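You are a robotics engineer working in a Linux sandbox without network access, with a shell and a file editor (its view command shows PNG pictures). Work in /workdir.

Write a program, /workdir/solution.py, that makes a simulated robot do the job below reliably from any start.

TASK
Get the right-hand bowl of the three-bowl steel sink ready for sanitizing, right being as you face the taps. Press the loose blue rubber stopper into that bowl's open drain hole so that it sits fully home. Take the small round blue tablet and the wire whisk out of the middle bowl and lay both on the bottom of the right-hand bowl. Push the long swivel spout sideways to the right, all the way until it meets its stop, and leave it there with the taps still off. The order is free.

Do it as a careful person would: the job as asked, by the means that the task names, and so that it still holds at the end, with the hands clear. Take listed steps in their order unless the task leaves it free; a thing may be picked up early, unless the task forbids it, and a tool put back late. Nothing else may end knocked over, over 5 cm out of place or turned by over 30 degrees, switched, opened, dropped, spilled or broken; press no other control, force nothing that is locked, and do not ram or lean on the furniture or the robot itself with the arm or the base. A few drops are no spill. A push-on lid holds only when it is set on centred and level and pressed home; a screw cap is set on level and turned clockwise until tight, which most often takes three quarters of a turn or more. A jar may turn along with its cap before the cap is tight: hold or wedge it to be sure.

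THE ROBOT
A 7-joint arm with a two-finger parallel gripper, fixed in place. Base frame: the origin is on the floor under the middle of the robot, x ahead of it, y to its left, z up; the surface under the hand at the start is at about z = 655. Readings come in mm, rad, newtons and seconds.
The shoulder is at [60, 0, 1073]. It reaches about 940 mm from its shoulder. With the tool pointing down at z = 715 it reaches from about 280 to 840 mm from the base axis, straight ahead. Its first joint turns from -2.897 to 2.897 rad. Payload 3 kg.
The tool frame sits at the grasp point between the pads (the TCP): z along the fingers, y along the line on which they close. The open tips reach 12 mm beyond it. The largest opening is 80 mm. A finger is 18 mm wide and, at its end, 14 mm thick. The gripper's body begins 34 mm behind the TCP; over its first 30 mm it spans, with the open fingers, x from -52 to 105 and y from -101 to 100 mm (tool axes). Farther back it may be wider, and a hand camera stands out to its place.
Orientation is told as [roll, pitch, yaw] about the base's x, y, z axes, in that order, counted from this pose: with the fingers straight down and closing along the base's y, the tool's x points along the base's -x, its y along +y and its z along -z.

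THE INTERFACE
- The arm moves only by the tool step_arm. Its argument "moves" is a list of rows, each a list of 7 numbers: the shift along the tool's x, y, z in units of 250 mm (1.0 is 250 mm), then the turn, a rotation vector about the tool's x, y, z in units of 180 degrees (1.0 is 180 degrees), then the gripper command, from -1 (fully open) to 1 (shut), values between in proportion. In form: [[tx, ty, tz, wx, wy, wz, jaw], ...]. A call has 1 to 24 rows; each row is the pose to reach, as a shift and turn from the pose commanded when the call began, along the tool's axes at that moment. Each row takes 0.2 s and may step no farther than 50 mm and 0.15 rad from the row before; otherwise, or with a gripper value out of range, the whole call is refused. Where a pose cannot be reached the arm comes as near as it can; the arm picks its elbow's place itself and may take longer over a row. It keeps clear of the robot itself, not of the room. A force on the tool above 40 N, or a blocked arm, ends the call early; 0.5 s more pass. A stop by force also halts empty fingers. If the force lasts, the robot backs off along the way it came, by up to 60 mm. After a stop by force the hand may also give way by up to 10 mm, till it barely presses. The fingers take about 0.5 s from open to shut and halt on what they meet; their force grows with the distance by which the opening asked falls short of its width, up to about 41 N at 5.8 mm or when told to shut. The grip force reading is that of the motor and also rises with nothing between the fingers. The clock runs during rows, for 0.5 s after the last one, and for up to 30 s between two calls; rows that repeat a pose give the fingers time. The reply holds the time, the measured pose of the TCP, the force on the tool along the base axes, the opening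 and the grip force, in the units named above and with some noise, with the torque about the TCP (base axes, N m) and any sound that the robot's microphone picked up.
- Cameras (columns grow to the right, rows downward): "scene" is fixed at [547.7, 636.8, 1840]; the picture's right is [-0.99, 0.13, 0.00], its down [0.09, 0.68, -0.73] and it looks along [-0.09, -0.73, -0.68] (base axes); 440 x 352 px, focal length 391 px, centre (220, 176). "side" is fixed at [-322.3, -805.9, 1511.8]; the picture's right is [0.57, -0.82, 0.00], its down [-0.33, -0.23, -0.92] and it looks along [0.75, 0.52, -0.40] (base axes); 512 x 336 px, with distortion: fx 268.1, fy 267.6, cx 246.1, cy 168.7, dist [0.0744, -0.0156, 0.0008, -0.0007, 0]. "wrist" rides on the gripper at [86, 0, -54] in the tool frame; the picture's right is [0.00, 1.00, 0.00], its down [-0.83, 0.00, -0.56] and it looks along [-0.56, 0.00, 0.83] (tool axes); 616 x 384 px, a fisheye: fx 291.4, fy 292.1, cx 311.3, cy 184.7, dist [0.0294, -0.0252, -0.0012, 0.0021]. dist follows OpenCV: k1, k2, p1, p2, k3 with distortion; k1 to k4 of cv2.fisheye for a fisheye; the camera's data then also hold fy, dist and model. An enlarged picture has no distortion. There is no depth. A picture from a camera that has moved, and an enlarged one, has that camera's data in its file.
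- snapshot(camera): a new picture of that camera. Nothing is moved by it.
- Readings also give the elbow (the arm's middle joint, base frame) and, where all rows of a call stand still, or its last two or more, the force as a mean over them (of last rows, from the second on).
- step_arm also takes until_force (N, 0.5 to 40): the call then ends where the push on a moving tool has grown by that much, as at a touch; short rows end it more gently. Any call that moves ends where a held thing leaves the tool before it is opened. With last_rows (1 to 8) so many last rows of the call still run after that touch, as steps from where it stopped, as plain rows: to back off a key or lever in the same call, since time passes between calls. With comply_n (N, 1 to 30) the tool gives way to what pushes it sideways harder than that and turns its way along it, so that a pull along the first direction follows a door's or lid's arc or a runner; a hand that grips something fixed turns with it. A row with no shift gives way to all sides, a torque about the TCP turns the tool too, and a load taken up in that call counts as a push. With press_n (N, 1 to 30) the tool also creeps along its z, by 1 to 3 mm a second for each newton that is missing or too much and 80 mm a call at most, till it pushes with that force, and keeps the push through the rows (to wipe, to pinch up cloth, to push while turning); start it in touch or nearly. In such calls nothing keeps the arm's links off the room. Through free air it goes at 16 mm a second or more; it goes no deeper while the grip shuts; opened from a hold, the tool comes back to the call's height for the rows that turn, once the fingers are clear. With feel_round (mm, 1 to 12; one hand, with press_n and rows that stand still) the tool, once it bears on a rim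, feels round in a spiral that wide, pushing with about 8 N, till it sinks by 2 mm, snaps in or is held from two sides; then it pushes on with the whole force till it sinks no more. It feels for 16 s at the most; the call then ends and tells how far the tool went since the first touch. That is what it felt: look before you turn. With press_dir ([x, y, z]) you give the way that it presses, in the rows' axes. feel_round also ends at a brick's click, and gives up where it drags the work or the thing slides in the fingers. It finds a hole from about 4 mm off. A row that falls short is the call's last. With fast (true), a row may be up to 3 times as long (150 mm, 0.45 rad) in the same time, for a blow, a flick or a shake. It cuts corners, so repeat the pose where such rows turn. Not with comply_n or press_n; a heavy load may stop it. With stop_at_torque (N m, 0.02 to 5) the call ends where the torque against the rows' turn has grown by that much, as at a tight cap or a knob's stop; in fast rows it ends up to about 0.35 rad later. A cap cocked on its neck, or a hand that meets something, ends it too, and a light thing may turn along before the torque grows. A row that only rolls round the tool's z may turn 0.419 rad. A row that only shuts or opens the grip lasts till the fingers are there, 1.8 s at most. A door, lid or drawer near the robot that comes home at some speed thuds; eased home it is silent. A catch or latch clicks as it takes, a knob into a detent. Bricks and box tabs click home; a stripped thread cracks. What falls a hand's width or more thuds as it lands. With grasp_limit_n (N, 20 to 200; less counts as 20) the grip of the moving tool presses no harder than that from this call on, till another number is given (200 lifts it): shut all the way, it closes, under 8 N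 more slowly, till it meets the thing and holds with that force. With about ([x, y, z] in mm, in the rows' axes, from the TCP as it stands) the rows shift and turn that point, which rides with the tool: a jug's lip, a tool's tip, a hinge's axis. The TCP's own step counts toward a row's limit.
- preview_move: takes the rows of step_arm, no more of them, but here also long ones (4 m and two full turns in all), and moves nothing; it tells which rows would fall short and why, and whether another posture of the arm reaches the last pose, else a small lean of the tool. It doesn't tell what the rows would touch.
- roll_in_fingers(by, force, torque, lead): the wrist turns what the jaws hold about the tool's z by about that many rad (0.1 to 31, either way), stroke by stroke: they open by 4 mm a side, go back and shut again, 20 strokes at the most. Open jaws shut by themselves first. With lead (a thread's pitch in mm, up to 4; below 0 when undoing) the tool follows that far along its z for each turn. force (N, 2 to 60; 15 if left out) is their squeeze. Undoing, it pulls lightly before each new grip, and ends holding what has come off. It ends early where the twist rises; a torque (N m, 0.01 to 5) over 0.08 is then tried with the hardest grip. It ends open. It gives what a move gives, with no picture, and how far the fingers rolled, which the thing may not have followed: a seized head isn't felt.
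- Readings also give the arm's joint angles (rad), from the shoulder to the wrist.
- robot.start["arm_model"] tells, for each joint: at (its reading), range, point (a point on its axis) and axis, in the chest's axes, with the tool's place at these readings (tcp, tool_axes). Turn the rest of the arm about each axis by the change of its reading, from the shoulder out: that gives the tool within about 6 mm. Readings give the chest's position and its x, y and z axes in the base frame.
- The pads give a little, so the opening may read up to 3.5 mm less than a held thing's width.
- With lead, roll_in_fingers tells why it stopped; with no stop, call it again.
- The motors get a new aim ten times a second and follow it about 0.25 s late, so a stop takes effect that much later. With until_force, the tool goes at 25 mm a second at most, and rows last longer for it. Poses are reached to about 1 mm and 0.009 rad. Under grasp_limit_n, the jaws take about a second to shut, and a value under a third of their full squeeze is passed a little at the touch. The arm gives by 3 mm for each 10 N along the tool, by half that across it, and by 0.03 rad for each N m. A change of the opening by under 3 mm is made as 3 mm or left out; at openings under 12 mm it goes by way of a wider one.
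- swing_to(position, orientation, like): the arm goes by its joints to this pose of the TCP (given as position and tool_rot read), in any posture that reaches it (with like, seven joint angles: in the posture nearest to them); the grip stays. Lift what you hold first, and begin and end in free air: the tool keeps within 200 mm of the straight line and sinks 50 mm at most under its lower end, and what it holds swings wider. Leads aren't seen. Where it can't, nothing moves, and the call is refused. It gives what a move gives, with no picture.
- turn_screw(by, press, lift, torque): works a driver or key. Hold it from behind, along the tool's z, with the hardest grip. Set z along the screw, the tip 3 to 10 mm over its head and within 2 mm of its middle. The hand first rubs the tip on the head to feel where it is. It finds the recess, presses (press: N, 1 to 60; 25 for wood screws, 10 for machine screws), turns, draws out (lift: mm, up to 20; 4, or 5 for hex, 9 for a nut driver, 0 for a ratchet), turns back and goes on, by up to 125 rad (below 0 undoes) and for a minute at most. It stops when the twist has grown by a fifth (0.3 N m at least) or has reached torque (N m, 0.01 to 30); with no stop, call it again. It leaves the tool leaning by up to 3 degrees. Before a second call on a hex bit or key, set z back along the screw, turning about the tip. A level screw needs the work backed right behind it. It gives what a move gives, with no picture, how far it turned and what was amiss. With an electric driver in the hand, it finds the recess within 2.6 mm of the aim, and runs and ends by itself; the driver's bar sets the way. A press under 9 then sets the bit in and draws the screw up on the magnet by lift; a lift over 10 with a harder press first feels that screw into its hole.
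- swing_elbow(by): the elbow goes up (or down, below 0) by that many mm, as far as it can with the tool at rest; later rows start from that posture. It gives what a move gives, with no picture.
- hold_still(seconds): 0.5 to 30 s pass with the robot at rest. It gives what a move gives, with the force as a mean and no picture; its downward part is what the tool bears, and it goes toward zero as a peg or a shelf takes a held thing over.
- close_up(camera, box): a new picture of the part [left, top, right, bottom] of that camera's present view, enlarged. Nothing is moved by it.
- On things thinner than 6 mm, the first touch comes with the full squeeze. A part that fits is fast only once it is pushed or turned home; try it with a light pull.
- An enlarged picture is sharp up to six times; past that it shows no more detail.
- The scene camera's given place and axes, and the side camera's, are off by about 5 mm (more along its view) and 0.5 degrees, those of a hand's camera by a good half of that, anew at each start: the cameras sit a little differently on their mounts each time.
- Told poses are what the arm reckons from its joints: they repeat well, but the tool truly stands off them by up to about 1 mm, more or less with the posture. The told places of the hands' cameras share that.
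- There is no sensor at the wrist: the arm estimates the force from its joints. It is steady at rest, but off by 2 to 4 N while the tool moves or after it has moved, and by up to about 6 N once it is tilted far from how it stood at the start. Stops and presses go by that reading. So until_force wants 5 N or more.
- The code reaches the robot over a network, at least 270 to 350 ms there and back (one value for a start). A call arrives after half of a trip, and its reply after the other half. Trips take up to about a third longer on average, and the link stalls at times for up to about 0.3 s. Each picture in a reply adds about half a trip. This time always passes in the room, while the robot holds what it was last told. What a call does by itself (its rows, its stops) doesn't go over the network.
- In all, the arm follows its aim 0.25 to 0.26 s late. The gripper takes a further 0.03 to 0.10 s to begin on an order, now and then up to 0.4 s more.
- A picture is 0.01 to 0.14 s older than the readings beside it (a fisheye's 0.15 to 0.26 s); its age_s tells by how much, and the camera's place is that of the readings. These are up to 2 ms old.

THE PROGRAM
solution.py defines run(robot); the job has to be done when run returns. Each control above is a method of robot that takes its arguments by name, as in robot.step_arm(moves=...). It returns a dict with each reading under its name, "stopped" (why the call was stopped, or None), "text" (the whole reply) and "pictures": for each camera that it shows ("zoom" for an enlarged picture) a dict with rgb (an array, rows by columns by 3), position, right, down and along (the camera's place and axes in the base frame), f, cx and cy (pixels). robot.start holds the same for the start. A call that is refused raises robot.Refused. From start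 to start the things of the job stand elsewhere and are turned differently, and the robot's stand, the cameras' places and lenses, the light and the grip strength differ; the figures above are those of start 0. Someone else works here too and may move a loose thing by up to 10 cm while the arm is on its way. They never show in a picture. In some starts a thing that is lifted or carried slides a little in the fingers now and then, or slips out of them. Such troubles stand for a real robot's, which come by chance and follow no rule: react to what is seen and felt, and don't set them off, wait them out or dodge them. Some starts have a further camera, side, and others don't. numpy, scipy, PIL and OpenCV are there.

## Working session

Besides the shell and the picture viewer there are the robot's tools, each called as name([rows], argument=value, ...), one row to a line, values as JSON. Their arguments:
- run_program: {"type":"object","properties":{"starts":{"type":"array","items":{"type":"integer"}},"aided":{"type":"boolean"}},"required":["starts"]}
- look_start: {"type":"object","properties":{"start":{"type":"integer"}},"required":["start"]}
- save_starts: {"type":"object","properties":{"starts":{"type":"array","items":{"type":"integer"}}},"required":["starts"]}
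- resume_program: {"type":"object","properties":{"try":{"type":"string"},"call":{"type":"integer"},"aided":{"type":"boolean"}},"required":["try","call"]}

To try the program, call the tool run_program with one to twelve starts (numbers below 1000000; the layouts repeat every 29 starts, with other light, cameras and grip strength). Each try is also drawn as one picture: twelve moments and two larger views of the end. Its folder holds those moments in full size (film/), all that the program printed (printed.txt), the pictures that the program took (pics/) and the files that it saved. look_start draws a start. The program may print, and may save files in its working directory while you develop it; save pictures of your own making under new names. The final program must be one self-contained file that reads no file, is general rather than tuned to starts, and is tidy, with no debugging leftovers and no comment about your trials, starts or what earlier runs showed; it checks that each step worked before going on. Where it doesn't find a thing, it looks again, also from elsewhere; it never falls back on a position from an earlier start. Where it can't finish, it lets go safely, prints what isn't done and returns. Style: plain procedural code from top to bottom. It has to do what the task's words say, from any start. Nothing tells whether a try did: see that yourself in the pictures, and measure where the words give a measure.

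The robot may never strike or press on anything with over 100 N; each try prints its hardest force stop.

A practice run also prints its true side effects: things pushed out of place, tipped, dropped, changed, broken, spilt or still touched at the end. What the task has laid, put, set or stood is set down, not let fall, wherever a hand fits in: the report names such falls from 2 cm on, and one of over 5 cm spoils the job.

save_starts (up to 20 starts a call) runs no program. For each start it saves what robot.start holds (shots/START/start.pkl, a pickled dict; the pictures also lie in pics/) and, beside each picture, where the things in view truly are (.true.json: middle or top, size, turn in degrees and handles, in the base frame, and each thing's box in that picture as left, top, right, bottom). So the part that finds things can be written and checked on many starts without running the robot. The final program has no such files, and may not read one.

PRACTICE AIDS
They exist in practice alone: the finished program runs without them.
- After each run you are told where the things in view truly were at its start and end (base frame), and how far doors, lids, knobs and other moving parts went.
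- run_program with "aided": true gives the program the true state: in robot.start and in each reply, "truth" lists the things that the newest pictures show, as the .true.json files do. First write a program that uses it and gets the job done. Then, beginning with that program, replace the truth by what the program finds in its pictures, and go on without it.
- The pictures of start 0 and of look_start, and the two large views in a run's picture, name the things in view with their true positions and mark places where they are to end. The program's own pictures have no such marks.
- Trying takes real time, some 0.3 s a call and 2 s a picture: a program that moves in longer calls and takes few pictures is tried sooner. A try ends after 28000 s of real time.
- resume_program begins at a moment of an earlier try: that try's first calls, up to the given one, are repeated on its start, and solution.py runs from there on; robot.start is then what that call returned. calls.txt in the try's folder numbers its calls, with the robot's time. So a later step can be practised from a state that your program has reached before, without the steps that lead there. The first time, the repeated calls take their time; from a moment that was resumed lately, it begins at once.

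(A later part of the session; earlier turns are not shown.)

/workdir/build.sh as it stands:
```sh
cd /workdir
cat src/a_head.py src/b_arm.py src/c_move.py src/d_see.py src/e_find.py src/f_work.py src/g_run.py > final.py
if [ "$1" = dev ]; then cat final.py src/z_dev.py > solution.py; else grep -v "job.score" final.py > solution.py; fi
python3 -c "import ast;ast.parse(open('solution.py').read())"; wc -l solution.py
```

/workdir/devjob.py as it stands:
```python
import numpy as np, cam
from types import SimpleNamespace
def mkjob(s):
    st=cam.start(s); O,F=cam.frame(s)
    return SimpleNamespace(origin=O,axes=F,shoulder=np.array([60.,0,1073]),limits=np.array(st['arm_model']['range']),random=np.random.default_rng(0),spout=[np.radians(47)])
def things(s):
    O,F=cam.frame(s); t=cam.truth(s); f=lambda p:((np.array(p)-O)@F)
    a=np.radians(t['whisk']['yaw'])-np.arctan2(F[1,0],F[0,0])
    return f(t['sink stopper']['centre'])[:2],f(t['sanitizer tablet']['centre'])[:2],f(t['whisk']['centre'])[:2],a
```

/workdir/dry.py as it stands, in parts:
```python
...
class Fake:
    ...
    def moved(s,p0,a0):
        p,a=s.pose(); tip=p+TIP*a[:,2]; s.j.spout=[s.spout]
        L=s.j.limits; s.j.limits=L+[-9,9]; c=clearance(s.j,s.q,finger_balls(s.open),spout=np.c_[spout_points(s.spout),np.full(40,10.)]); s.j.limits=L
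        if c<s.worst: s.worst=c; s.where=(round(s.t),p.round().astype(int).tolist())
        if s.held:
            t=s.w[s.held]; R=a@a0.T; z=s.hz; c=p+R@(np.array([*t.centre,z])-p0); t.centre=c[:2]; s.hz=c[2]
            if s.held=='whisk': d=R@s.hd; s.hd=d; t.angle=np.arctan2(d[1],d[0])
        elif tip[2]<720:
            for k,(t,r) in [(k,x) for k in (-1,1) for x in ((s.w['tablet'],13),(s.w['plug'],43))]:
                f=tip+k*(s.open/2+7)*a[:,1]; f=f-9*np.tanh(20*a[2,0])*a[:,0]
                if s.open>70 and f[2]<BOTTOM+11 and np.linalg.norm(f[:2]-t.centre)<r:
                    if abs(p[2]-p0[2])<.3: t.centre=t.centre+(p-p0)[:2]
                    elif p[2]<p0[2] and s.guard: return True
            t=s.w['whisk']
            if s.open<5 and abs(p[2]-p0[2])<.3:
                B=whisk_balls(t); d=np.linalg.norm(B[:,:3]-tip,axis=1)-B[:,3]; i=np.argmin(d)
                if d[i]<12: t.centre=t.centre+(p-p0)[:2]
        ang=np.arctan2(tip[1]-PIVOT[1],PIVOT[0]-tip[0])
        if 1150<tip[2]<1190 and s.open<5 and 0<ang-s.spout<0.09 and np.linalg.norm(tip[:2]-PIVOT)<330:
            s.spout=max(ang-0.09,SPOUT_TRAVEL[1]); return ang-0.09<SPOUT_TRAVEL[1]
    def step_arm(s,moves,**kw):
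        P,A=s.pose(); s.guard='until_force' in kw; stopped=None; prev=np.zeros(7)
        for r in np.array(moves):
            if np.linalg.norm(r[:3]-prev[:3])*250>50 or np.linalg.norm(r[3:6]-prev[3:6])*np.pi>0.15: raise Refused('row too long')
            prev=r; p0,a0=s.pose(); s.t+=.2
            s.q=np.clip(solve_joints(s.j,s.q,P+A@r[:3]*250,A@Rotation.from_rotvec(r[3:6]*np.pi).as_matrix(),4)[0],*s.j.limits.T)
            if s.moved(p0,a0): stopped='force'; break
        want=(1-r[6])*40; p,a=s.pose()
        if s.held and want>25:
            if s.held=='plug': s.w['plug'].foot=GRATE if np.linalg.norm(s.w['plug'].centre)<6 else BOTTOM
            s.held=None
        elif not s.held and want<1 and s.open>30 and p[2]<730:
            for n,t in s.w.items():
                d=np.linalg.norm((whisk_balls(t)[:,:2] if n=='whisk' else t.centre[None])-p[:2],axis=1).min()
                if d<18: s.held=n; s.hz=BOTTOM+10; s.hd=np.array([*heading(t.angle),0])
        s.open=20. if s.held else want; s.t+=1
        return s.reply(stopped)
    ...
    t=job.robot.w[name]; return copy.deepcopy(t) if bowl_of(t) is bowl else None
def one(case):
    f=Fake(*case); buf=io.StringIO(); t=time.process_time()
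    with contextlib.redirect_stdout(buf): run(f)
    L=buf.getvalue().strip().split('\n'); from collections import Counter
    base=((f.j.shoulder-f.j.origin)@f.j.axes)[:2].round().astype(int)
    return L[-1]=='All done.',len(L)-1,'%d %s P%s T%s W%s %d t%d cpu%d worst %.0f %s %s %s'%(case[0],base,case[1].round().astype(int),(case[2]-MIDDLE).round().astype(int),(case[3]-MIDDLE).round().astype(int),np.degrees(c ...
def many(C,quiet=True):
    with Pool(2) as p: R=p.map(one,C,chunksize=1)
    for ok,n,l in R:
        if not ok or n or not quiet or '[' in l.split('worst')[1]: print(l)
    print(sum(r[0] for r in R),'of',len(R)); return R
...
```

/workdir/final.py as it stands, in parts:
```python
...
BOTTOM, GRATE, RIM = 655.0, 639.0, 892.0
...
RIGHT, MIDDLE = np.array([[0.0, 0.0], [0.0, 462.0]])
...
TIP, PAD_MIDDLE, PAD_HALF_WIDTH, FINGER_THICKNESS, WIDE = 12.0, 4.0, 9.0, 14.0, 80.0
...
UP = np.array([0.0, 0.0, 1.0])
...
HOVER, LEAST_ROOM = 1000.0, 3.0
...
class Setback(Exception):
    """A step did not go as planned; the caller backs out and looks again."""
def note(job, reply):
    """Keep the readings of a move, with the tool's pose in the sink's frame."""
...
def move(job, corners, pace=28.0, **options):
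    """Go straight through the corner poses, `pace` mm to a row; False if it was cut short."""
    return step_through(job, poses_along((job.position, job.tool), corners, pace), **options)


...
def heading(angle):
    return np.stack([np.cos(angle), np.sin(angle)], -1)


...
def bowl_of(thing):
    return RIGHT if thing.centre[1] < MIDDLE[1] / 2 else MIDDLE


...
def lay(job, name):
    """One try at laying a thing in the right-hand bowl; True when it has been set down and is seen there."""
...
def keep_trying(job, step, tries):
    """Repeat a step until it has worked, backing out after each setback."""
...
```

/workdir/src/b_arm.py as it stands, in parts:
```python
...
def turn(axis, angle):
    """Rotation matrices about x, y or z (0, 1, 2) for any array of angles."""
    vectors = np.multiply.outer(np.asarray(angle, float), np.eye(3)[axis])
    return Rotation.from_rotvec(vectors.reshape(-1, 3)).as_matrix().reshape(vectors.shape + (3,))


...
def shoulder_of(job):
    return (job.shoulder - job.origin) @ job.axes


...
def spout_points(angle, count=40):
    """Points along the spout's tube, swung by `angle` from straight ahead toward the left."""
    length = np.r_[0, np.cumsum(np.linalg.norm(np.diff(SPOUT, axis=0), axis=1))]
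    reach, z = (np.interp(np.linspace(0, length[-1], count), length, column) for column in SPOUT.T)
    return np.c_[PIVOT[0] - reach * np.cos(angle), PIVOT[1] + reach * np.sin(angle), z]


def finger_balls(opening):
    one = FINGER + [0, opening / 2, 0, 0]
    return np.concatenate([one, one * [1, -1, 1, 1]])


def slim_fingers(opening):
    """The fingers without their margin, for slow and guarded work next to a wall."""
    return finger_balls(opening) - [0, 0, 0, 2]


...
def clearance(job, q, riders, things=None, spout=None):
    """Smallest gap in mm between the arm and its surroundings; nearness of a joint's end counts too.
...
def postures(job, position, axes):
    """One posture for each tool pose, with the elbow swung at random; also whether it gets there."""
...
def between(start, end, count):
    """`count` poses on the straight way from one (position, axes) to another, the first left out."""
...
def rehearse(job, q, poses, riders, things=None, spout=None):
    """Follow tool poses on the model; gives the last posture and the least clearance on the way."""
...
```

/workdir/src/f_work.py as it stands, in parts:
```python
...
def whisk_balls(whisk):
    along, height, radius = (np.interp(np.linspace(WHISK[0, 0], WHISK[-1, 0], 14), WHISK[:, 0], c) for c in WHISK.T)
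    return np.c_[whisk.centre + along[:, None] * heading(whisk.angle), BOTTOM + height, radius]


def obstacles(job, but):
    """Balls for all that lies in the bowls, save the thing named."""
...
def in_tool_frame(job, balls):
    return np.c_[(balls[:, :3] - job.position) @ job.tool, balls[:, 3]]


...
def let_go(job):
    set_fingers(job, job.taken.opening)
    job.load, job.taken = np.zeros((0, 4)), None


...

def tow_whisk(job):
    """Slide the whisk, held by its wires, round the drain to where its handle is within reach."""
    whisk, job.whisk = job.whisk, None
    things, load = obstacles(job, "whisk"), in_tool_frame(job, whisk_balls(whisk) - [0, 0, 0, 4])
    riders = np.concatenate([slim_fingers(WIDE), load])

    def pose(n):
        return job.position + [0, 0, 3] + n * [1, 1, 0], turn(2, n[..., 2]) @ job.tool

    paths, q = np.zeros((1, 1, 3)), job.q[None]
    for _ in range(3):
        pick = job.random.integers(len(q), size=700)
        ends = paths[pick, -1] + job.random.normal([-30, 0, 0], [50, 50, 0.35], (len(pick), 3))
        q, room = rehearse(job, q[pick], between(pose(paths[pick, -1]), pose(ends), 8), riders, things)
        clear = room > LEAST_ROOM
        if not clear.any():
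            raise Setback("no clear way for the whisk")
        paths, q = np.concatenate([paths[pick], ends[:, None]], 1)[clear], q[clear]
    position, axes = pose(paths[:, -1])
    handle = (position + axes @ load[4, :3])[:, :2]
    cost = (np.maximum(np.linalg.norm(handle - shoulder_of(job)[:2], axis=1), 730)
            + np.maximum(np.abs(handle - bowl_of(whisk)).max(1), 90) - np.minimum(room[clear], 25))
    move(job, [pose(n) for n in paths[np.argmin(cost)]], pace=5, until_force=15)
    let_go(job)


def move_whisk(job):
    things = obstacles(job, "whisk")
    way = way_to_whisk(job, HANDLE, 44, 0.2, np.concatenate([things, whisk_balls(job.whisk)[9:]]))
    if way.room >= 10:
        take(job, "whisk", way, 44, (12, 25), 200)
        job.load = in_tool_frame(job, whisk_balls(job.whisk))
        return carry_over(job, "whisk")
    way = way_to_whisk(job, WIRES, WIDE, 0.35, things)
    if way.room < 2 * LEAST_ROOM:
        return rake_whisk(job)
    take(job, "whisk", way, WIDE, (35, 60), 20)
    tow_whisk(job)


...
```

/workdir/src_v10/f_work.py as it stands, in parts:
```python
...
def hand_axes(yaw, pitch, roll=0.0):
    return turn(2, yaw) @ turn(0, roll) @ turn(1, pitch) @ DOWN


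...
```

```bash
cd /workdir && grep -v -E "^    fit|changed by as much|^    spout|find plug" runs/024_start56/log.txt | cut -c1-190 | sed -n '8,200p'
```

```text
  place_plug [] ->  t 89.9 [ -1.6  -1.5 686.2] 55.8
    way [-0.17 -0.26] room 23.1 73.7
  press_plug [] -> True t 116.3 [  5.4  -0.6 702.7] 0.0
      ! step_arm 117.3 stopped in row 1: the force on the tool passed its limit at 40 N (the readings are from af [793.5, 354.2, 703.9] [1.0, -0.8, 3.0] 0.0 []
Setback: stopped on the way up (stopped in row 1: the force on the tool passed its limit at 40 N (the readings are from after the stop); the commanded pose is now the measured one)
  back_out [] ->  t 122.6 [  5.2  -0.7 999.9] 0.0
    find whisk [0.28 1.   0.61] seen (array([ 75., 538.]), 271) true (array([ 78., 535.]), 682, 0) ('err', array([-2.6,  2.6]), 1.2)
    find tablet 0.98 seen (array([-59., 374.]), 0) true (array([-58., 371.]), 660, 0) ('err', array([-0.6,  2.6]), 0.0)
    way [-1.36  0.08] room 30.3 71.4
    find tablet 0.92 seen (array([-87., 338.]), 0) true (array([-96., 324.]), 661, 0) ('err', array([ 9. , 13.1]), 0.0)
  take FAILED Setback('the tablet has moved') [-58.7 373.  739.7] t 136.7
Setback: the tablet has moved
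  back_out [] ->  t 142.2 [ -59.2  371.2 1000.8] 38.0
    find whisk [0.26 1.   0.59] seen (array([ 75., 539.]), 271) true (array([ 78., 535.]), 682, 0) ('err', array([-2.6,  4. ]), 1.2)
    find tablet 0.97 seen (array([-108.,  312.]), 0) true (array([-108.,  310.]), 660, 0) ('err', array([0.1, 2.4]), 0.0)
    way [-1.98 -0.09] room 6.1 26.3
    find tablet 0.94 seen (array([-107.,  312.]), 0) true (array([-108.,  310.]), 660, 0) ('err', array([0.6, 2. ]), 0.0)
  take ['tablet'] ->  t 172.4 [-107.1  311.8  669.8] 21.8
    way [-87.2   40.54  -2.11] room 30.1 63.0
  carry_over ['tablet'] ->  t 199.4 [-87.7  41.2 669.6] 38.0
    find tablet 0.98 seen (array([-89.,  44.]), 0) true (array([-88.,  42.]), 660, 0) ('err', array([-0.3,  1.5]), 0.0)
    find whisk [0.25 1.   0.61] seen (array([ 75., 539.]), 271) true (array([ 78., 535.]), 682, 0) ('err', array([-3.3,  4. ]), 0.9)
    way [ -0.95  -0.01   0.   -53.8 ] room -999.0 -999.0
    way [-0.96  0.01 -0.   98.23] room -999.0 -999.0
    way [  0.14  -0.   -44.35  24.32] room -999.0 -999.0
    way [-2.08  0.6   0.02  0.7   3.42] room 22.4 38.0
    find whisk [0.32 0.93 0.62] seen (array([ 77., 539.]), 271) true (array([ 78., 535.]), 682, 0) ('err', array([-1.3,  4.3]), 0.7)
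  drag ['whisk'] ->  t 256.2 [-19.8 433.2 719.7] 79.5
  rake_whisk [] ->  t 256.2 [-19.8 433.2 719.7] 79.5
    find whisk [0.29 0.94 0.62] seen (array([ 57., 516.]), 273) true (array([ 52., 516.]), 680, 54) ('err', array([4.9, 0. ]), -2.2)
    way [  0.68  -0.     0.01 -54.65] room -999.0 -999.0
    way [  0.96  -0.12  -0.35 109.05] room -19.1 46.0
    way [  3.29   0.61 120.    20.51] room -55.6 29.4
    way [ 0.81 -0.33  0.   -0.59 -2.15] room 30.7 65.6
    find whisk [0.29 1.   0.59] seen (array([ 60., 518.]), 274) true (array([ 52., 516.]), 680, 54) ('err', array([8.6, 2.4]), -1.0)
  drag ['whisk'] ->  t 299.1 [-28.9 432.6 716.3] 79.5
  rake_whisk [] ->  t 299.1 [-28.9 432.6 716.3] 79.5
    find whisk [0.26 0.72 0.6 ] seen (array([ 28., 494.]), 272) true (array([ 23., 491.]), 670, 143) ('err', array([5.6, 2.4]), -2.7)
    way [ -0.96  -0.    -0.   -54.95] room -999.0 -999.0
    way [ 0.92 -0.05 -0.2  97.61] room 11.9 39.8
    find whisk [0.32 0.78 0.66] seen (array([ 28., 497.]), 272) true (array([ 23., 491.]), 670, 143) ('err', array([5.6, 5.4]), -2.6)
  take ['whisk'] ->  t 329.0 [ 31.3 398.8 685.7] 53.5
  tow_whisk [] ->  t 346.9 [ 34.9 364.8 689.2] 79.9
    find whisk [0.29 0.76 0.61] seen (array([ 37., 461.]), 269) true (array([ 31., 457.]), 670, 143) ('err', array([5.4, 3.7]), -3.4)
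    way [  0.98   0.01   0.   -54.82] room -999.0 -999.0
    way [ -0.09   0.01   0.18 100.55] room 14.3 64.0
    find whisk [0.33 0.51 0.57] seen (array([ 38., 458.]), 268) true (array([ 31., 457.]), 670, 143) ('err', array([7.1, 0.7]), -4.3)
  take ['whisk'] ->  t 393.2 [ 33.7 356.7 686.6] 52.1
  tow_whisk [] ->  t 410.3 [-36.4 309.3 689.9] 79.9
    find whisk [0.33 0.75 0.61] seen (array([  2., 408.]), 247) true (array([ -3., 406.]), 670, 143) ('err', array([4.7, 1.9]), -3.8)
    way [  0.92  -0.17  -0.12 -54.95] room -9.5 54.8
    way [-0.51 -0.03 -0.   86.56] room 29.9 29.9
    find whisk [0.36 0.61 0.57] seen (array([  1., 407.]), 248) true (array([ -3., 406.]), 670, 143) ('err', array([4.1, 0.6]), -2.9)
  take ['whisk'] ->  t 438.0 [-31.1 327.  684.7] 54.8
  tow_whisk [] ->  t 450.6 [-47.6 307.6 687.8] 79.9
    find whisk [0.33 0.79 0.62] seen (array([ -8., 388.]), 243) true (array([-14., 384.]), 670, 143) ('err', array([6. , 3.9]), -3.2)
    way [  0.69  -0.16  -0.01 -47.  ] room 0.8 54.4
    way [-0.33 -0.19  0.01 85.  ] room 17.5 20.0
    find whisk [0.35 0.58 0.52] seen (array([-11., 383.]), 243) true (array([-14., 384.]), 670, 143) ('err', array([ 3.4, -1.1]), -2.7)
  take ['whisk'] ->  t 495.0 [-48.9 307.6 684.9] 54.8
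  tow_whisk [] ->  t 503.1 [-39.5 300.4 688.7] 79.9
    find whisk [0.33 0.75 0.61] seen (array([ -5., 386.]), 246) true (array([-12., 380.]), 670, 143) ('err', array([7.3, 5.8]), -4.5)
    way [  0.13  -0.19  -0.01 -47.  ] room 2.6 59.1
    way [-1.   -0.23  0.01 92.12] room 14.2 19.4
    find whisk [0.37 0.52 0.53] seen (array([ -7., 380.]), 247) true (array([-12., 380.]), 670, 143) ('err', array([4.9, 0.1]), -3.6)
  take ['whisk'] ->  t 540.2 [-42.2 295.7 685.7] 54.8
  tow_whisk [] ->  t 552.4 [-56.9 312.2 688. ] 79.9
    find tablet 0.98 seen (array([-88.,  44.]), 0) true (array([-88.,  42.]), 660, 0) ('err', array([0.1, 1.8]), 0.0)
    find whisk [0.31 0.78 0.61] seen (array([-11., 394.]), 240) true (array([-16., 392.]), 670, 143) ('err', array([4.8, 2.5]), -3.2)
    way [  0.75  -0.15  -0.   -47.03] room -3.9 50.9
    way [-0.6  -0.1   0.   89.03] room 14.6 15.0
    find whisk [0.35 0.63 0.56] seen (array([-13., 391.]), 240) true (array([-16., 392.]), 670, 143) ('err', array([ 3.5, -0.9]), -3.0)
  take ['whisk'] ->  t 607.1 [-56.8 314.2 685.7] 54.8
  tow_whisk [] ->  t 617.9 [-57.8 304.  688.5] 79.9
    find whisk [0.33 0.77 0.63] seen (array([-15., 384.]), 241) true (array([-20., 382.]), 670, 143) ('err', array([5., 2.]), -3.1)
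    way [  0.95  -0.12  -0.   -47.08] room 5.7 53.3
    way [-0.12 -0.24 -0.   86.87] room 12.8 18.4
    find whisk [0.35 0.54 0.52] seen (array([-16., 381.]), 241) true (array([-20., 382.]), 670, 143) ('err', array([ 3.7, -1. ]), -2.6)
  take ['whisk'] ->  t 664.6 [-57.2 305.7 684.8] 54.8
  tow_whisk [] ->  t 673.4 [-58.1 301.4 687.5] 79.9
    find whisk [0.3  0.83 0.57] seen (array([-10., 381.]), 237) true (array([-20., 377.]), 670, 143) ('err', array([10.1,  3.9]), -6.5)
    way [  0.51  -0.19   0.   -47.  ] room 4.9 62.6
    way [ 0.78  0.48 -0.07 86.48] room 9.7 21.4
    find whisk [0.37 0.7  0.62] seen (array([-12., 379.]), 239) true (array([-20., 377.]), 670, 143) ('err', array([8.1, 1.9]), -4.7)
  take ['whisk'] ->  t 723.2 [-55.7 306.8 685.2] 54.8
  tow_whisk [] ->  t 750.1 [-156.3  483.   688. ] 79.5
    find whisk [0.32 0.97 0.64] seen (array([-86., 444.]), 150) true (array([-85., 448.]), 670, 143) ('err', array([-0.2, -4.1]), -3.7)
    way [ -0.26  -0.    -0.   -47.4 ] room 6.9 65.2
    way [-0.43 -0.5   0.   98.39] room 30.8 35.3
    find whisk [0.35 0.46 0.57] seen (array([-88., 445.]), 150) true (array([-85., 448.]), 670, 143) ('err', array([-2.6, -2.8]), -3.5)
  take ['whisk'] ->  t 783.7 [-172.   491.9  687. ] 54.5
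  tow_whisk [] ->  t 799.1 [-106.4  534.2  691.1] 79.9
    find whisk [0.29 1.   0.63] seen (array([-80., 444.]), 106) true (array([-75., 443.]), 670, 143) ('err', array([-5.2,  0.8]), -2.6)
    way [ -0.49  -0.09   0.   -55.65] room 33.5 34.4
    find whisk [0.36 0.99 0.64] seen (array([-80., 443.]), 106) true (array([-75., 443.]), 670, 143) ('err', array([-4.8, -0.5]), -2.8)
  take ['whisk'] ->  t 825.5 [-63.9 388.8 674.7] 19.5
    way [-101.15  -64.23    0.18] room 25.8 40.9
  carry_over ['whisk'] ->  t 847.0 [-100.7  -63.7  674.6] 44.6
    find whisk [0.27 1.   0.65] seen (array([-126.,  -16.]), 115) true (array([-121.,  -13.]), 670, 143) ('err', array([-5. , -3.1]), -3.8)
    find tablet 0.99 seen (array([-89.,  43.]), 0) true (array([-88.,  42.]), 660, 0) ('err', array([-0.8,  1.2]), 0.0)
    push (array([  0.52,  -1.28, 295.15,   0.38]), -6.259220453992178)
  hook_spout [] ->  t 888.7 [ -94.7  501.1 1218.7] 79.9
    hook (array([  0.39,   0.06,  -0.11,   0.75, 298.36]), 18.160630233542562)
  push_spout [] ->  t 888.7 [ -94.7  501.1 1218.7] 79.9
  locate_spout [] -> True t 897.5 [-148.5  317.4 1387.7] 79.9
    push (array([ -0.17,  -0.5 , 272.96,   0.16]), 18.743403806458524)
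  push_spout [] ->  t 934.0 [  25.1  263.3 1244.5] 0.0
  locate_spout [] -> True t 938.9 [-154.8  409.8 1389.4] 79.9
    find whisk [0.27 1.   0.66] seen (array([-126.,  -16.]), 115) true (array([-121.,  -13.]), 670, 143) ('err', array([-5. , -3.5]), -3.8)
    find tablet 0.99 seen (array([-90.,  44.]), 0) true (array([-88.,  42.]), 660, 0) ('err', array([-1.1,  1.4]), 0.0)
All done.
```

View /workdir/runs/024_start56/film.png

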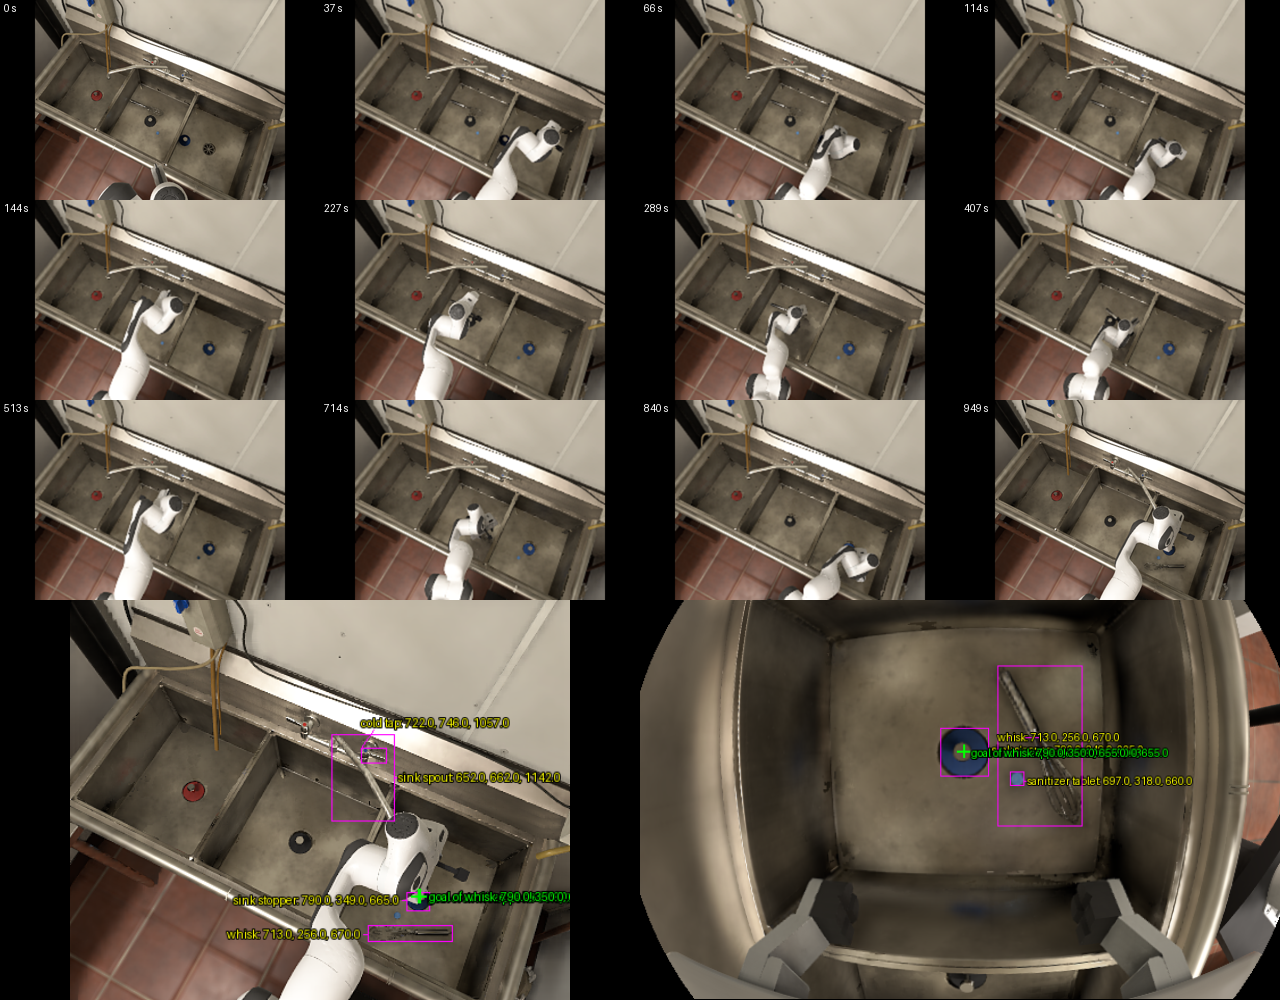

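```bash
cd /workdir && python3 - <<'EOF'
p='src/f_work.py'; s=open(p).read()
def rep(a,b):
    global s
    assert s.count(a)==1,(s.count(a),a)
    s=s.replace(a,b)
rep(s[s.index('def tow_whisk('):s.index('def move_whisk(')],
'''def tow_whisk(job):
    """Slide the whisk, held by its wires, round the drain to where its handle can be gripped."""
    whisk, job.whisk = job.whisk, None
    things, load = obstacles(job, "whisk"), in_tool_frame(job, whisk_balls(whisk) - [0, 0, 0, 4])
    riders, count = np.concatenate([slim_fingers(WIDE), load]), 700

    def pose(n):
        return job.position + [0, 0, 3] + n * [1, 1, 0], turn(2, n[..., 2]) @ job.tool

    paths, q = np.zeros((1, 1, 3)), job.q[None]
    for _ in range(5):
        gone = np.linalg.norm(paths[:, -1] * [1, 1, 100], axis=1) + 1
        pick = job.random.choice(len(q), count, p=gone ** 2 / (gone ** 2).sum())
        ends = paths[pick, -1] + job.random.normal([-15, 0, 0], [35, 35, 0.3], (count, 3))
        q, room = rehearse(job, q[pick], between(pose(paths[pick, -1]), pose(ends), 6), riders, things)
        paths, q = np.concatenate([paths[pick], ends[:, None]], 1)[room > LEAST_ROOM], q[room > LEAST_ROOM]
        if len(q) == 0:
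            raise Setback("no clear way for the whisk")
    paths = np.repeat(paths, 4, 0)
    position, axes = pose(paths[:, -1])
    position = position + axes @ load[4, :3]
    axes = hand_axes(whisk.angle + paths[:, -1, 2] + job.random.choice([0, np.pi], len(paths)),
                     job.random.uniform(-0.3, 0.3, len(paths)))
    q, reached = postures(job, position, axes)
    room = np.where(reached, clearance(job, q, finger_balls(44), things), -50).clip(-50, 30)
    best = np.argmax(room - np.linalg.norm(position - shoulder_of(job), axis=1) / 20)
    job.score = room[best], paths[best, -1].round(2)
    move(job, [pose(n) for n in paths[best]], pace=5, until_force=15)
    let_go(job)


''')
open(p,'w').write(s)

p='dry.py'; s=open(p).read()
rep('''            t=s.w['whisk']
            if s.open<5''','''            t=s.w['whisk']
            if s.open>70:
                top=t.centre+98*heading(t.angle)
                for k in (-1,1):
                    f=tip+k*(s.open/2+7)*a[:,1]; f=f-9*np.tanh(20*a[2,0])*a[:,0]
                    if 698<f[2]<BOTTOM+54 and p[2]<p0[2]-.3 and s.guard and np.linalg.norm(f[:2]-top)<14 and s.fine: s.rolling=True; return True
                if getattr(s,'rolling',0) and abs(p[2]-p0[2])<.3:
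                    t.centre=t.centre+0.37*(p-p0)[:2]
                    B=whisk_balls(t); e=B[:,:2]-MIDDLE; d=np.linalg.norm(e,axis=1)-B[:,3]-14; i=np.argmin(d)
                    if d[i]<0: t.centre=t.centre-d[i]*e[i]/np.linalg.norm(e[i])
            if s.open<5''')
rep('''        elif tip[2]<720:''','''        elif tip[2]>=735: s.rolling=False
        else:''')
rep('''s.guard='until_force' in kw;''','''s.guard='until_force' in kw; s.fine=kw.get('until_force')==6;''')
rep('''        if 1150<tip[2]<1190 and s.open<5''','''        if s.open>70 and 1150<tip[2]<1215:
            x=(spout_points(s.spout)[22:36]-p)@a; i=np.argmin(np.abs(x[:,0]))
            if abs(x[i,0])<12 and -30<x[i,2]<10 and 30<abs(x[i,1])<45: s.spout-=(abs(x[i,1])-30)/300
        if 1150<tip[2]<1190 and s.open<5''')
rep('''if s.held and want>25:''','''if s.held and want>s.open+5:''')
rep('''        s.open=20. if s.held else want;''','''        s.open=(53. if s.held=='whisk' and (p[:2]-s.w['whisk'].centre)@heading(s.w['whisk'].angle)>50 else 20.) if s.held else want;''')
rep('''    f=Fake(*case);''','''    global COUNT; COUNT={}
    f=Fake(*case);''')
rep('''dict(Counter(l[9:40] for l in L[:-1])))''','''{**Counter(l[9:40] for l in L[:-1]),**COUNT})''')
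rep('''def one(case):''','''def counted(n):
    f=globals()[n]
    def g(*a,**k): COUNT[n]=COUNT.get(n,0)+1; return f(*a,**k)
    globals()[n]=g
for n_ in ('roll_whisk','tow_whisk','hook_spout','rake_whisk','drag_disc'): counted(n_)
def one(case):''')
open(p,'w').write(s)
EOF
sh build.sh dev && cat > far5.py <<'EOF'
exec(open('dry.py').read().split("if __name__")[0])
r=np.random.default_rng(1); P,T,W,a=things(27)
many([(27,P,T,W+r.normal(0,3,2),a+r.normal(0,.03)) for i in range(8)],False)
EOF
time python3 far5.py
```

```text
1429 solution.py
27 [-764  270] P[-22 179] T[-58 -89] W[79 78] 270 t517 cpu61 worst 1 (72, [-2, -1, 678]) All done. {'rake_whisk': 3, 'roll_whisk': 3, 'tow_whisk': 2, 'hook_spout': 1}
27 [-764  270] P[-22 179] T[-58 -89] W[74 78] 270 t547 cpu73 worst 1 (72, [-2, -1, 678]) All done. {'rake_whisk': 3, 'roll_whisk': 3, 'tow_whisk': 4, 'hook_spout': 1}
27 [-764  270] P[-22 179] T[-58 -89] W[76 77] 270 t518 cpu59 worst 1 (72, [-2, -1, 678]) All done. {'rake_whisk': 3, 'roll_whisk': 3, 'tow_whisk': 2, 'hook_spout': 1}
27 [-764  270] P[-22 179] T[-58 -89] W[79 75] 270 t523 cpu59 worst 1 (72, [-2, -1, 678]) All done. {'rake_whisk': 3, 'roll_whisk': 3, 'tow_whisk': 2, 'hook_spout': 1}
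27 [-764  270] P[-22 179] T[-58 -89] W[76 75] 269 t482 cpu57 worst 1 (72, [-2, -1, 678]) All done. {'rake_whisk': 2, 'roll_whisk': 2, 'tow_whisk': 3, 'hook_spout': 1}
27 [-764  270] P[-22 179] T[-58 -89] W[80 76] 269 t514 cpu64 worst 1 (72, [-2, -1, 678]) All done. {'rake_whisk': 2, 'roll_whisk': 2, 'tow_whisk': 4, 'hook_spout': 1}
27 [-764  270] P[-22 179] T[-58 -89] W[75 75] 270 t621 cpu73 worst 1 (72, [-2, -1, 678]) All done. {'rake_whisk': 3, 'roll_whisk': 3, 'tow_whisk': 5, 'hook_spout': 1}
27 [-764  270] P[-22 179] T[-58 -89] W[77 79] 271 t504 cpu53 worst 1 (72, [-2, -1, 678]) All done. {'rake_whisk': 3, 'roll_whisk': 3, 'tow_whisk': 2, 'hook_spout': 1}
8 of 8
real	4m15.244s
user	8m11.474s
sys	0m11.789s
```

```bash
cd /workdir && cat > far6.py <<'EOF'
exec(open('dry.py').read().split("if __name__")[0])
def case(k):
    r=np.random.default_rng(k); P,T,W,a=things(27)
    global COUNT; COUNT={}
    f=Fake(27,P,T,np.array([[56,504],[23,491],[30,510],[40,500]][k%4])+r.normal(0,2,2),np.radians([242,272,268,260][k%4]))
    f.w['tablet'].centre=np.array([-88.,40]); f.w['plug'].centre=np.zeros(2); f.w['plug'].foot=GRATE
    job=SimpleNamespace(robot=f, reply=None, random=np.random.default_rng(k), limits=f.j.limits, shoulder=f.j.shoulder, origin=f.j.origin, axes=f.j.axes, mount=np.zeros(6), sightings=[0], yaw=0.0,
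        spout=[np.radians(47)], plug=f.w['plug'], whisk=None, tablet=None, doubted=None, opening=WIDE, load=np.zeros((0, 4)), taken=None, seated=True, proud=False, pushed=False, laid=set())
    note(job,f.start); out=[]
    for i in range(6):
        t=f.w['whisk']; job.score=None; s='(%d %d %d)'%(*t.centre,np.degrees(t.angle)%360)
        with contextlib.redirect_stdout(io.StringIO()) as b: ok=keep_trying(job,lambda job:lay(job,'whisk'),1)
        out.append(s+(' r%.0f'%job.score[0] if job.score else '')+b.getvalue()[9:30].strip())
        if ok: break
    return ' '.join(out)+str(COUNT)
with Pool(2) as p: print('\n'.join(p.map(case,range(8),chunksize=1)))
EOF
time python3 far6.py
```

```text
(56 503 242) r-50 (8 416 218) r30 (-56 421 118){'tow_whisk': 2}
(23 492 272) r-50 (15 334 148) r30 (-54 437 77){'tow_whisk': 2}
(30 508 268) r-50 (2 406 243) r-6 (-11 386 242) r-0 (-14 380 240) r-8 (-4 376 239) (-26 389 239) r-0{'tow_whisk': 5, 'rake_whisk': 1}
(44 494 260) r-50 (0 407 244) r-9 (-6 392 247) r-14 (-6 401 240) r-2 (-9 384 247) r-3 (-7 384 248) r-9{'tow_whisk': 6}
(54 503 242) r-50 (3 326 146) r30 (-78 428 98){'tow_whisk': 2}
(21 488 272) r-50 (10 404 258) r-2 (-13 383 243) r-16 (-17 377 240){'tow_whisk': 3}
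(32 513 268) r-50 (16 440 245) r-47 (-9 408 223) r28 (-77 437 120){'tow_whisk': 3}
(40 500 260) r-27 (-2 412 241) r-10 (-8 390 245) r-5 (-9 385 242) r1 (-21 379 236) (-39 391 236){'tow_whisk': 4, 'rake_whisk': 1}
real	1m50.848s
user	3m15.605s
sys	0m6.670s
```

```bash
cd /workdir && python3 --version && python3 - <<'EOF'
p='src/f_work.py'; s=open(p).read()
def rep(a,b):
    global s
    assert s.count(a)==1,(s.count(a),a)
    s=s.replace(a,b)
rep(s[s.index('def tow_whisk('):s.index('def move_whisk(')],
'''def tow_whisk(job):
    """Slide the whisk, held by its wires, round the drain to where its handle can be gripped.

    The ways are searched step by step on a lattice of shifts and turns.
    """
    whisk, job.whisk = job.whisk, None
    things, load = obstacles(job, "whisk"), in_tool_frame(job, whisk_balls(whisk) - [0, 0, 0, 4])
    riders, start, size = np.concatenate([slim_fingers(WIDE), load]), (0, 0, 0), np.array([16, 16, 0.12])

    def pose(cells):
        return job.position + 3 * UP + cells * size * [1, 1, 0], turn(2, (cells * size)[..., 2]) @ job.tool

    ways, front, tried = {start: [start]}, {start: job.q}, {start}
    while True:
        origins = {tuple(np.add(cell, step) - 1): cell for cell in front for step in np.ndindex(3, 3, 3)}
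        cells = [cell for cell in origins if cell not in tried]
        if not cells:
            break
        tried.update(cells)
        before = [origins[cell] for cell in cells]
        q, room = rehearse(job, np.array([front[cell] for cell in before]), between(pose(before), pose(cells), 2),
                           riders, things)
        front = {cell: posture for cell, posture, gap in zip(cells, q, room) if gap > LEAST_ROOM}
        ways.update({cell: ways[origins[cell]] + [cell] for cell in front})
    ends = list(ways) * 2
    position, axes = pose(ends)
    handle = position + axes @ load[4, :3]
    yaw = whisk.angle + (ends * size)[:, 2] + np.repeat([0, np.pi], len(ways))
    q, reached = postures(job, handle, hand_axes(yaw, job.random.uniform(-0.2, 0.2, len(ends))))
    room = np.where(reached, clearance(job, q, finger_balls(44), things), 0).clip(0, 30)
    aside = np.linalg.norm(position[:, :2] - bowl_of(whisk) - [-90, 0], axis=1)
    best = np.argmax(room * (room > 15) - aside / 30 - np.array([len(ways[end]) for end in ends]) / 4)
    job.score = room[best], len(ways), len(tried), len(ways[ends[best]])
    move(job, [pose(cell) for cell in ways[ends[best]]], pace=6, until_force=15)
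    let_go(job)


''')
open(p,'w').write(s)
EOF
sh build.sh dev; sed -i "s/' r%.0f'%job.score\[0\]/' r%.0f n%d t%d l%d'%job.score/" far6.py; time python3 far6.py
```

```text
Python 3.13.15
1435 solution.py
(56 503 242) r0 n281 t858 l8 (30 433 193) r30 n963 t2709 l12 (-50 403 118){'tow_whisk': 2}
(23 492 272) r30 n374 t1317 l26 (-68 409 100){'tow_whisk': 1}
(30 508 268) r0 n64 t300 l1 (30 508 267) r0 n232 t786 l1 (30 508 267) r0 n235 t813 l1 (30 508 267) r0 n228 t776 l1 (30 508 267) r0 n240 t811 l1 (30 508 267) r0 n58 t282 l1{'tow_whisk': 6}
(44 494 260) r0 n49 t245 l2 (56 507 253) r0 n202 t676 l1 (56 507 253) r0 n187 t649 l3 (49 480 239) r23 n375 t1068 l21 (-30 385 101){'tow_whisk': 4}
(54 503 242) r0 n315 t927 l9 (32 435 186) r30 n964 t2707 l12 (-44 396 111){'tow_whisk': 2}
(21 488 272) r0 n69 t307 l1 (21 488 271) r0 n64 t296 l1 (21 488 271) r30 n478 t1510 l27 (-66 420 93){'tow_whisk': 3}
(32 513 268) r24 n325 t1207 l25 (-46 399 102){'tow_whisk': 1}
(40 500 260) r0 n57 t271 l1 (40 500 259) r0 n255 t790 l1 (40 500 259) r0 n59 t273 l1 (40 500 259) r0 n262 t827 l1 (40 500 259) r0 n63 t285 l1 (40 500 259) r0 n47 t217 l1{'tow_whisk': 6}
real	1m7.220s
user	1m54.204s
sys	0m0.592s
```

```bash
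cd /workdir && python3 - <<'EOF'
p='src/f_work.py'; s=open(p).read()
def rep(a,b):
    global s
    assert s.count(a)==1,(s.count(a),a)
    s=s.replace(a,b)
rep('''    aside = np.linalg.norm(position[:, :2] - bowl_of(whisk) - [-90, 0], axis=1)
    best = np.argmax(room * (room > 15) - aside / 30 - np.array([len(ways[end]) for end in ends]) / 4)
''','''    cost = np.abs(position[:, 0] + 110) / 15 + np.array([len(ways[end]) for end in ends]) / 6
    best = np.argmax(room * (room > 15) - cost)
''')
open(p,'w').write(s)
EOF
sh build.sh dev; sed -i 's/range(8),chunksize/range(16),chunksize/' far6.py; time python3 far6.py
```

```text
1435 solution.py
(56 503 242) r0 n281 t858 l7 (6 415 221) r30 n603 t1653 l19 (-62 415 97){'tow_whisk': 2}
(23 492 272) r30 n374 t1317 l26 (-68 409 100){'tow_whisk': 1}
(30 508 268) r0 n64 t300 l8 (-4 399 240) r0 n35 t201 l2 (-20 383 240) r0 n35 t209 l1 (-20 383 240) r0 n24 t160 l1 (-20 383 240) r0 n36 t214 l1 (-20 383 240) r0 n21 t149 l1{'tow_whisk': 6}
(44 494 260) r0 n49 t245 l6 (4 407 246) r0 n41 t239 l4 (-24 396 232) r30 n941 t2302 l18 (-72 424 115){'tow_whisk': 3}
(54 503 242) r0 n315 t927 l7 (14 404 214) r30 n765 t1938 l16 (-72 438 111){'tow_whisk': 2}
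(21 488 272) r0 n69 t307 l6 (3 398 244) r0 n27 t183 l3 (-19 393 237) r0 n33 t205 l1 (-19 393 237) r0 n37 t225 l2 (-27 387 230) r30 n909 t2184 l17 (-69 408 120){'tow_whisk': 5}
(32 513 268) r23 n325 t1207 l25 (-51 402 109){'tow_whisk': 1}
(40 500 260) r0 n57 t271 l7 (-4 407 239) r0 n19 t143 l2 (-11 401 232) r30 n929 t2254 l17 (-81 406 122){'tow_whisk': 3}
(52 501 242) r0 n313 t920 l7 (3 413 221) r30 n578 t1615 l16 (-52 407 118){'tow_whisk': 2}
(21 491 272) r0 n65 t299 l6 (3 401 244) r0 n48 t266 l4 (-26 390 230) r30 n888 t2179 l16 (-60 418 127){'tow_whisk': 3}
(27 508 268) r0 n78 t333 l8 (-6 399 240) r0 n41 t223 l2 (-13 393 233) r30 n969 t2380 l17 (-65 418 123){'tow_whisk': 3}
(40 502 260) r0 n57 t255 l6 (1 414 246) r0 n68 t316 l4 (-20 397 225) r30 n940 t2326 l18 (-84 417 108){'tow_whisk': 3}
(55 506 242) r0 n284 t869 l7 (14 407 214) r30 n786 t1979 l16 (-58 417 111){'tow_whisk': 2}
(26 484 272) r0 n57 t273 l6 (9 394 244) r0 n27 t173 l3 (-13 389 237) r30 n991 t2380 l19 (-72 429 113){'tow_whisk': 3}
(31 508 268) r0 n68 t320 l8 (-1 398 240) r0 n48 t260 l3 (-25 392 233) r30 n935 t2315 l20 (-89 397 102){'tow_whisk': 3}
(37 498 260) r0 n58 t272 l7 (-8 405 239) r0 n23 t163 l2 (-15 399 232) r30 n942 t2307 l18 (-62 415 115){'tow_whisk': 3}
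real	2m13.435s
user	4m7.273s
sys	0m1.471s
```

```bash
cd /workdir && python3 - <<'EOF'
p='src/f_work.py'; s=open(p).read()
def rep(a,b):
    global s
    assert s.count(a)==1,(s.count(a),a)
    s=s.replace(a,b)
rep('''    cost = np.abs(position[:, 0] + 110) / 15 + np.array([len(ways[end]) for end in ends]) / 6
    best = np.argmax(room * (room > 15) - cost)
''','''    far = np.linalg.norm((position - shoulder_of(job))[:, :2], axis=1).clip(740)
    aside = np.abs(position[:, :2] - bowl_of(whisk)).max(1).clip(100)
    best = np.argmax(2 * room * (room > 15) - (far + aside + [len(ways[end]) for end in ends]) / 5)
''')
open(p,'w').write(s)
EOF
sh build.sh dev; time python3 far6.py; cat mc.py
```

```text
1436 solution.py
(56 503 242) r0 n281 t858 l5 (46 437 214) r30 n433 t1329 l18 (-36 428 97){'tow_whisk': 2}
(23 492 272) r30 n374 t1317 l26 (-68 409 100){'tow_whisk': 1}
(30 508 268) r0 n64 t300 l5 (17 437 247) r0 n62 t292 l2 (10 432 240) r0 n75 t329 l2 (19 442 233) r30 n633 t1740 l20 (-47 429 102){'tow_whisk': 4}
(44 494 260) r0 n49 t245 l4 (20 455 246) r0 n74 t342 l3 (25 443 232) r30 n512 t1475 l19 (-34 401 108){'tow_whisk': 3}
(54 503 242) r0 n315 t927 l5 (46 436 214) r28 n492 t1429 l21 (-60 408 76){'tow_whisk': 2}
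(21 488 272) r0 n69 t307 l5 (19 446 244) r0 n71 t299 l3 (23 449 230) r30 n464 t1373 l20 (-37 436 100){'tow_whisk': 3}
(32 513 268) r24 n325 t1207 l25 (-46 399 102){'tow_whisk': 1}
(40 500 260) r0 n57 t271 l5 (16 445 246) r0 n49 t251 l3 (22 448 232) r30 n541 t1517 l20 (-32 420 101){'tow_whisk': 3}
(52 501 242) r0 n313 t920 l4 (51 445 221) r30 n499 t1444 l18 (-46 410 104){'tow_whisk': 2}
(21 491 272) r0 n65 t299 l5 (19 433 244) r0 n64 t300 l3 (23 453 230) r30 n488 t1410 l20 (-53 408 100){'tow_whisk': 3}
(27 508 268) r0 n78 t333 l6 (14 436 247) r0 n48 t250 l2 (25 447 240) r30 n647 t1702 l19 (-58 401 116){'tow_whisk': 3}
(40 502 260) r0 n57 t255 l5 (17 446 246) r0 n61 t293 l3 (20 451 232) r25 n505 t1441 l20 (-34 406 101){'tow_whisk': 3}
(55 506 242) r0 n284 t869 l5 (46 439 214) r30 n465 t1386 l18 (-35 434 97){'tow_whisk': 2}
(26 484 272) r0 n57 t273 l4 (30 463 251) r0 n40 t204 l2 (25 458 244) r30 n522 t1463 l22 (-45 398 100){'tow_whisk': 3}
(31 508 268) r0 n68 t320 l5 (19 451 247) r0 n60 t284 l3 (24 440 233) r30 n502 t1439 l22 (-62 404 89){'tow_whisk': 3}
(37 498 260) r0 n58 t272 l4 (28 458 246) r0 n51 t259 l3 (17 446 232) r30 n488 t1401 l20 (-38 418 101){'tow_whisk': 3}
from dry import *
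def mix(seed,n,stands):
    rng=np.random.default_rng(seed); C=[]
    for _ in range(n):
        s=rng.choice(stands); a,b=rng.integers(0,29,2)
        P=things(a)[0]; _,T,W,ang=things(b)
        C.append((s,P,T,W,ang+np.pi*(rng.random()<.3)))
    return C
if __name__=='__main__':
    many(mix(int(sys.argv[1]),int(sys.argv[2]),[s for s in range(29) if s!=27]))
real	2m0.384s
user	3m44.050s
sys	0m1.918s
```

```bash
cd /workdir && cat mc1.py mc2.py; time python3 dry.py $(seq 0 28) | cut -c1-170
```

```text
from mc import *
C=mix(0,110,[s for s in range(29) if s!=27])
def pick(s,P): return [c for c in C if c[0]==s and np.abs(c[1]-P).max()<1.5][0]
if __name__=='__main__':
    many([pick(*x) for x in ((7,[58,-83]),(12,[156,131]),(25,[-195,96]),(9,[68,-164]),(23,[-95,-53]),(23,[-22,179]),(16,[-22,179]),(26,[156,131]),(25,[-111,52]),(5,[-22,179]),(26,[58,-83]))]+[(27,*things(27))],False)
from mc1 import *
if __name__=='__main__':
    res=pickle.load(open('cov.pkl','rb')); D=[]
    for n in res:
        for s,c,r in res[n]:
            if r<6: P,T,W,a=things(s); D.append((s,c if n=='plug' else P,c if n=='tablet' else T,W,a))
    P,T,W,a=things(16); D.append((16,P,np.array([-176,271.]),W,a))
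    D+=[pick(*x) for x in ((23,[-95,-53]),(23,[-22,179]),(16,[-22,179]),(21,[166,-38]),(28,[166,-38]),(26,[178,32]),(28,[155,-46]),(26,[187,14]))]
    many(D,False)
0 [-496  462] P[ 74 120] T[-115  -86] W[153   3] 89 t316 cpu31 worst 11  All done. {'tow_whisk': 1}
1 [-446  512] P[178  32] T[ -13 -139] W[132  41] 80 t275 cpu24 worst 22  All done. {}
2 [-546  412] P[-125 -148] T[ -34 -125] W[ 97 109] 358 t279 cpu22 worst 18  All done. {}
3 [-496  412] P[-125 -131] T[-100  -57] W[ 88 134] 195 t314 cpu29 worst 19  All done. {'tow_whisk': 1}
4 [-496  462] P[183 -39] T[-100    1] W[78 74] 270 t275 cpu21 worst 22  All done. {}
5 [-514  419] P[-124  -74] T[-153  -58] W[77 75] 270 t272 cpu22 worst 24  All done. {}
6 [-564  370] P[-18 132] T[-193  -40] W[ 27 128] 188 t300 cpu31 worst 16  All done. {'tow_whisk': 1}
7 [-464  554] P[146  70] T[ -50 -186] W[141   3] 74 t279 cpu24 worst 14  All done. {}
8 [-463  504] P[159 114] T[-61 -79] W[147  36] 82 t276 cpu20 worst 14  All done. {}
9 [-463  504] P[155 -46] T[-124  -10] W[129  26] 273 t265 cpu20 worst 23  All done. {}
10 [-614  420] P[-78 -11] T[  59 -178] W[ 98 123] 178 t303 cpu29 worst 11  All done. {'tow_whisk': 1}
11 [-546  412] P[166 -38] T[  92 -118] W[193 -30] 252 t309 cpu29 worst 2 (167, [225, 428, 745]) All done. {'rake_whisk': 1}
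12 [-396  462] P[154  82] T[-169  -81] W[123  55] 83 t279 cpu23 worst 25  All done. {}
13 [-564  470] P[ 81 -33] T[ -84 -173] W[ 96 -62] 268 t283 cpu23 worst 21  All done. {}
14 [-446  512] P[-117 -167] T[-160  -41] W[ 46 128] 172 t324 cpu31 worst 11  All done. {'rake_whisk': 1}
15 [-446  512] P[-127  -81] T[-147 -100] W[144 -52] 256 t303 cpu32 worst 23  All done. {'tow_whisk': 1}
16 [-513  420] P[ -13 -119] T[ -96 -132] W[144 -64] 289 t277 cpu22 worst 21  All done. {}
17 [-446  462] P[-111   52] T[-59 -83] W[119  -3] 86 t261 cpu24 worst 26  All done. {}
18 [-446  512] P[187  14] T[  49 -173] W[163  70] 89 t309 cpu26 worst 22  All done. {'rake_whisk': 1}
19 [-446  512] P[-195   96] T[ -89 -154] W[78 75] 270 t286 cpu21 worst 6 (87, [-1, -2, 678]) All done. {}
20 [-564  370] P[156 131] T[ -72 -168] W[  1 123] 178 t307 cpu26 worst 13  All done. {'tow_whisk': 1}
21 [-564  470] P[-95 -53] T[  12 -193] W[141 -60] 77 t284 cpu20 worst 10 (154, [-62, 92, 671]) All done. {}
22 [-496  462] P[ 62 -96] T[-189  -35] W[ -6 146] 341 t309 cpu25 worst 8 (181, [120, 542, 690]) All done. {'tow_whisk': 1}
23 [-496  462] P[ 58 -83] T[-130   60] W[ 54 139] 190 t304 cpu30 worst 10  All done. {'tow_whisk': 1}
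24 [-446  412] P[180  80] T[-47 -98] W[180   1] 111 t300 cpu30 worst 22  All done. {'tow_whisk': 1}
25 [-446  512] P[  68 -164] T[-108  -78] W[78 75] 270 t270 cpu20 worst 1 (74, [-2, 1, 678]) All done. {}
26 [-663  369] P[-64  86] T[-93  23] W[78 75] 270 t266 cpu22 worst 16  All done. {}
27 [-764  270] P[-22 179] T[-58 -89] W[78 75] 270 t476 cpu47 worst 1 (72, [-2, -1, 678]) All done. {'rake_whisk': 3, 'roll_whisk': 3, 'tow_whisk': 1, 'hook_spout': 1}
28 [-564  455] P[ -46 -121] T[-116  -49] W[100   5] 272 t272 cpu23 worst 25  All done. {}
29 of 29
real	6m31.503s
user	12m8.405s
sys	0m35.580s
```

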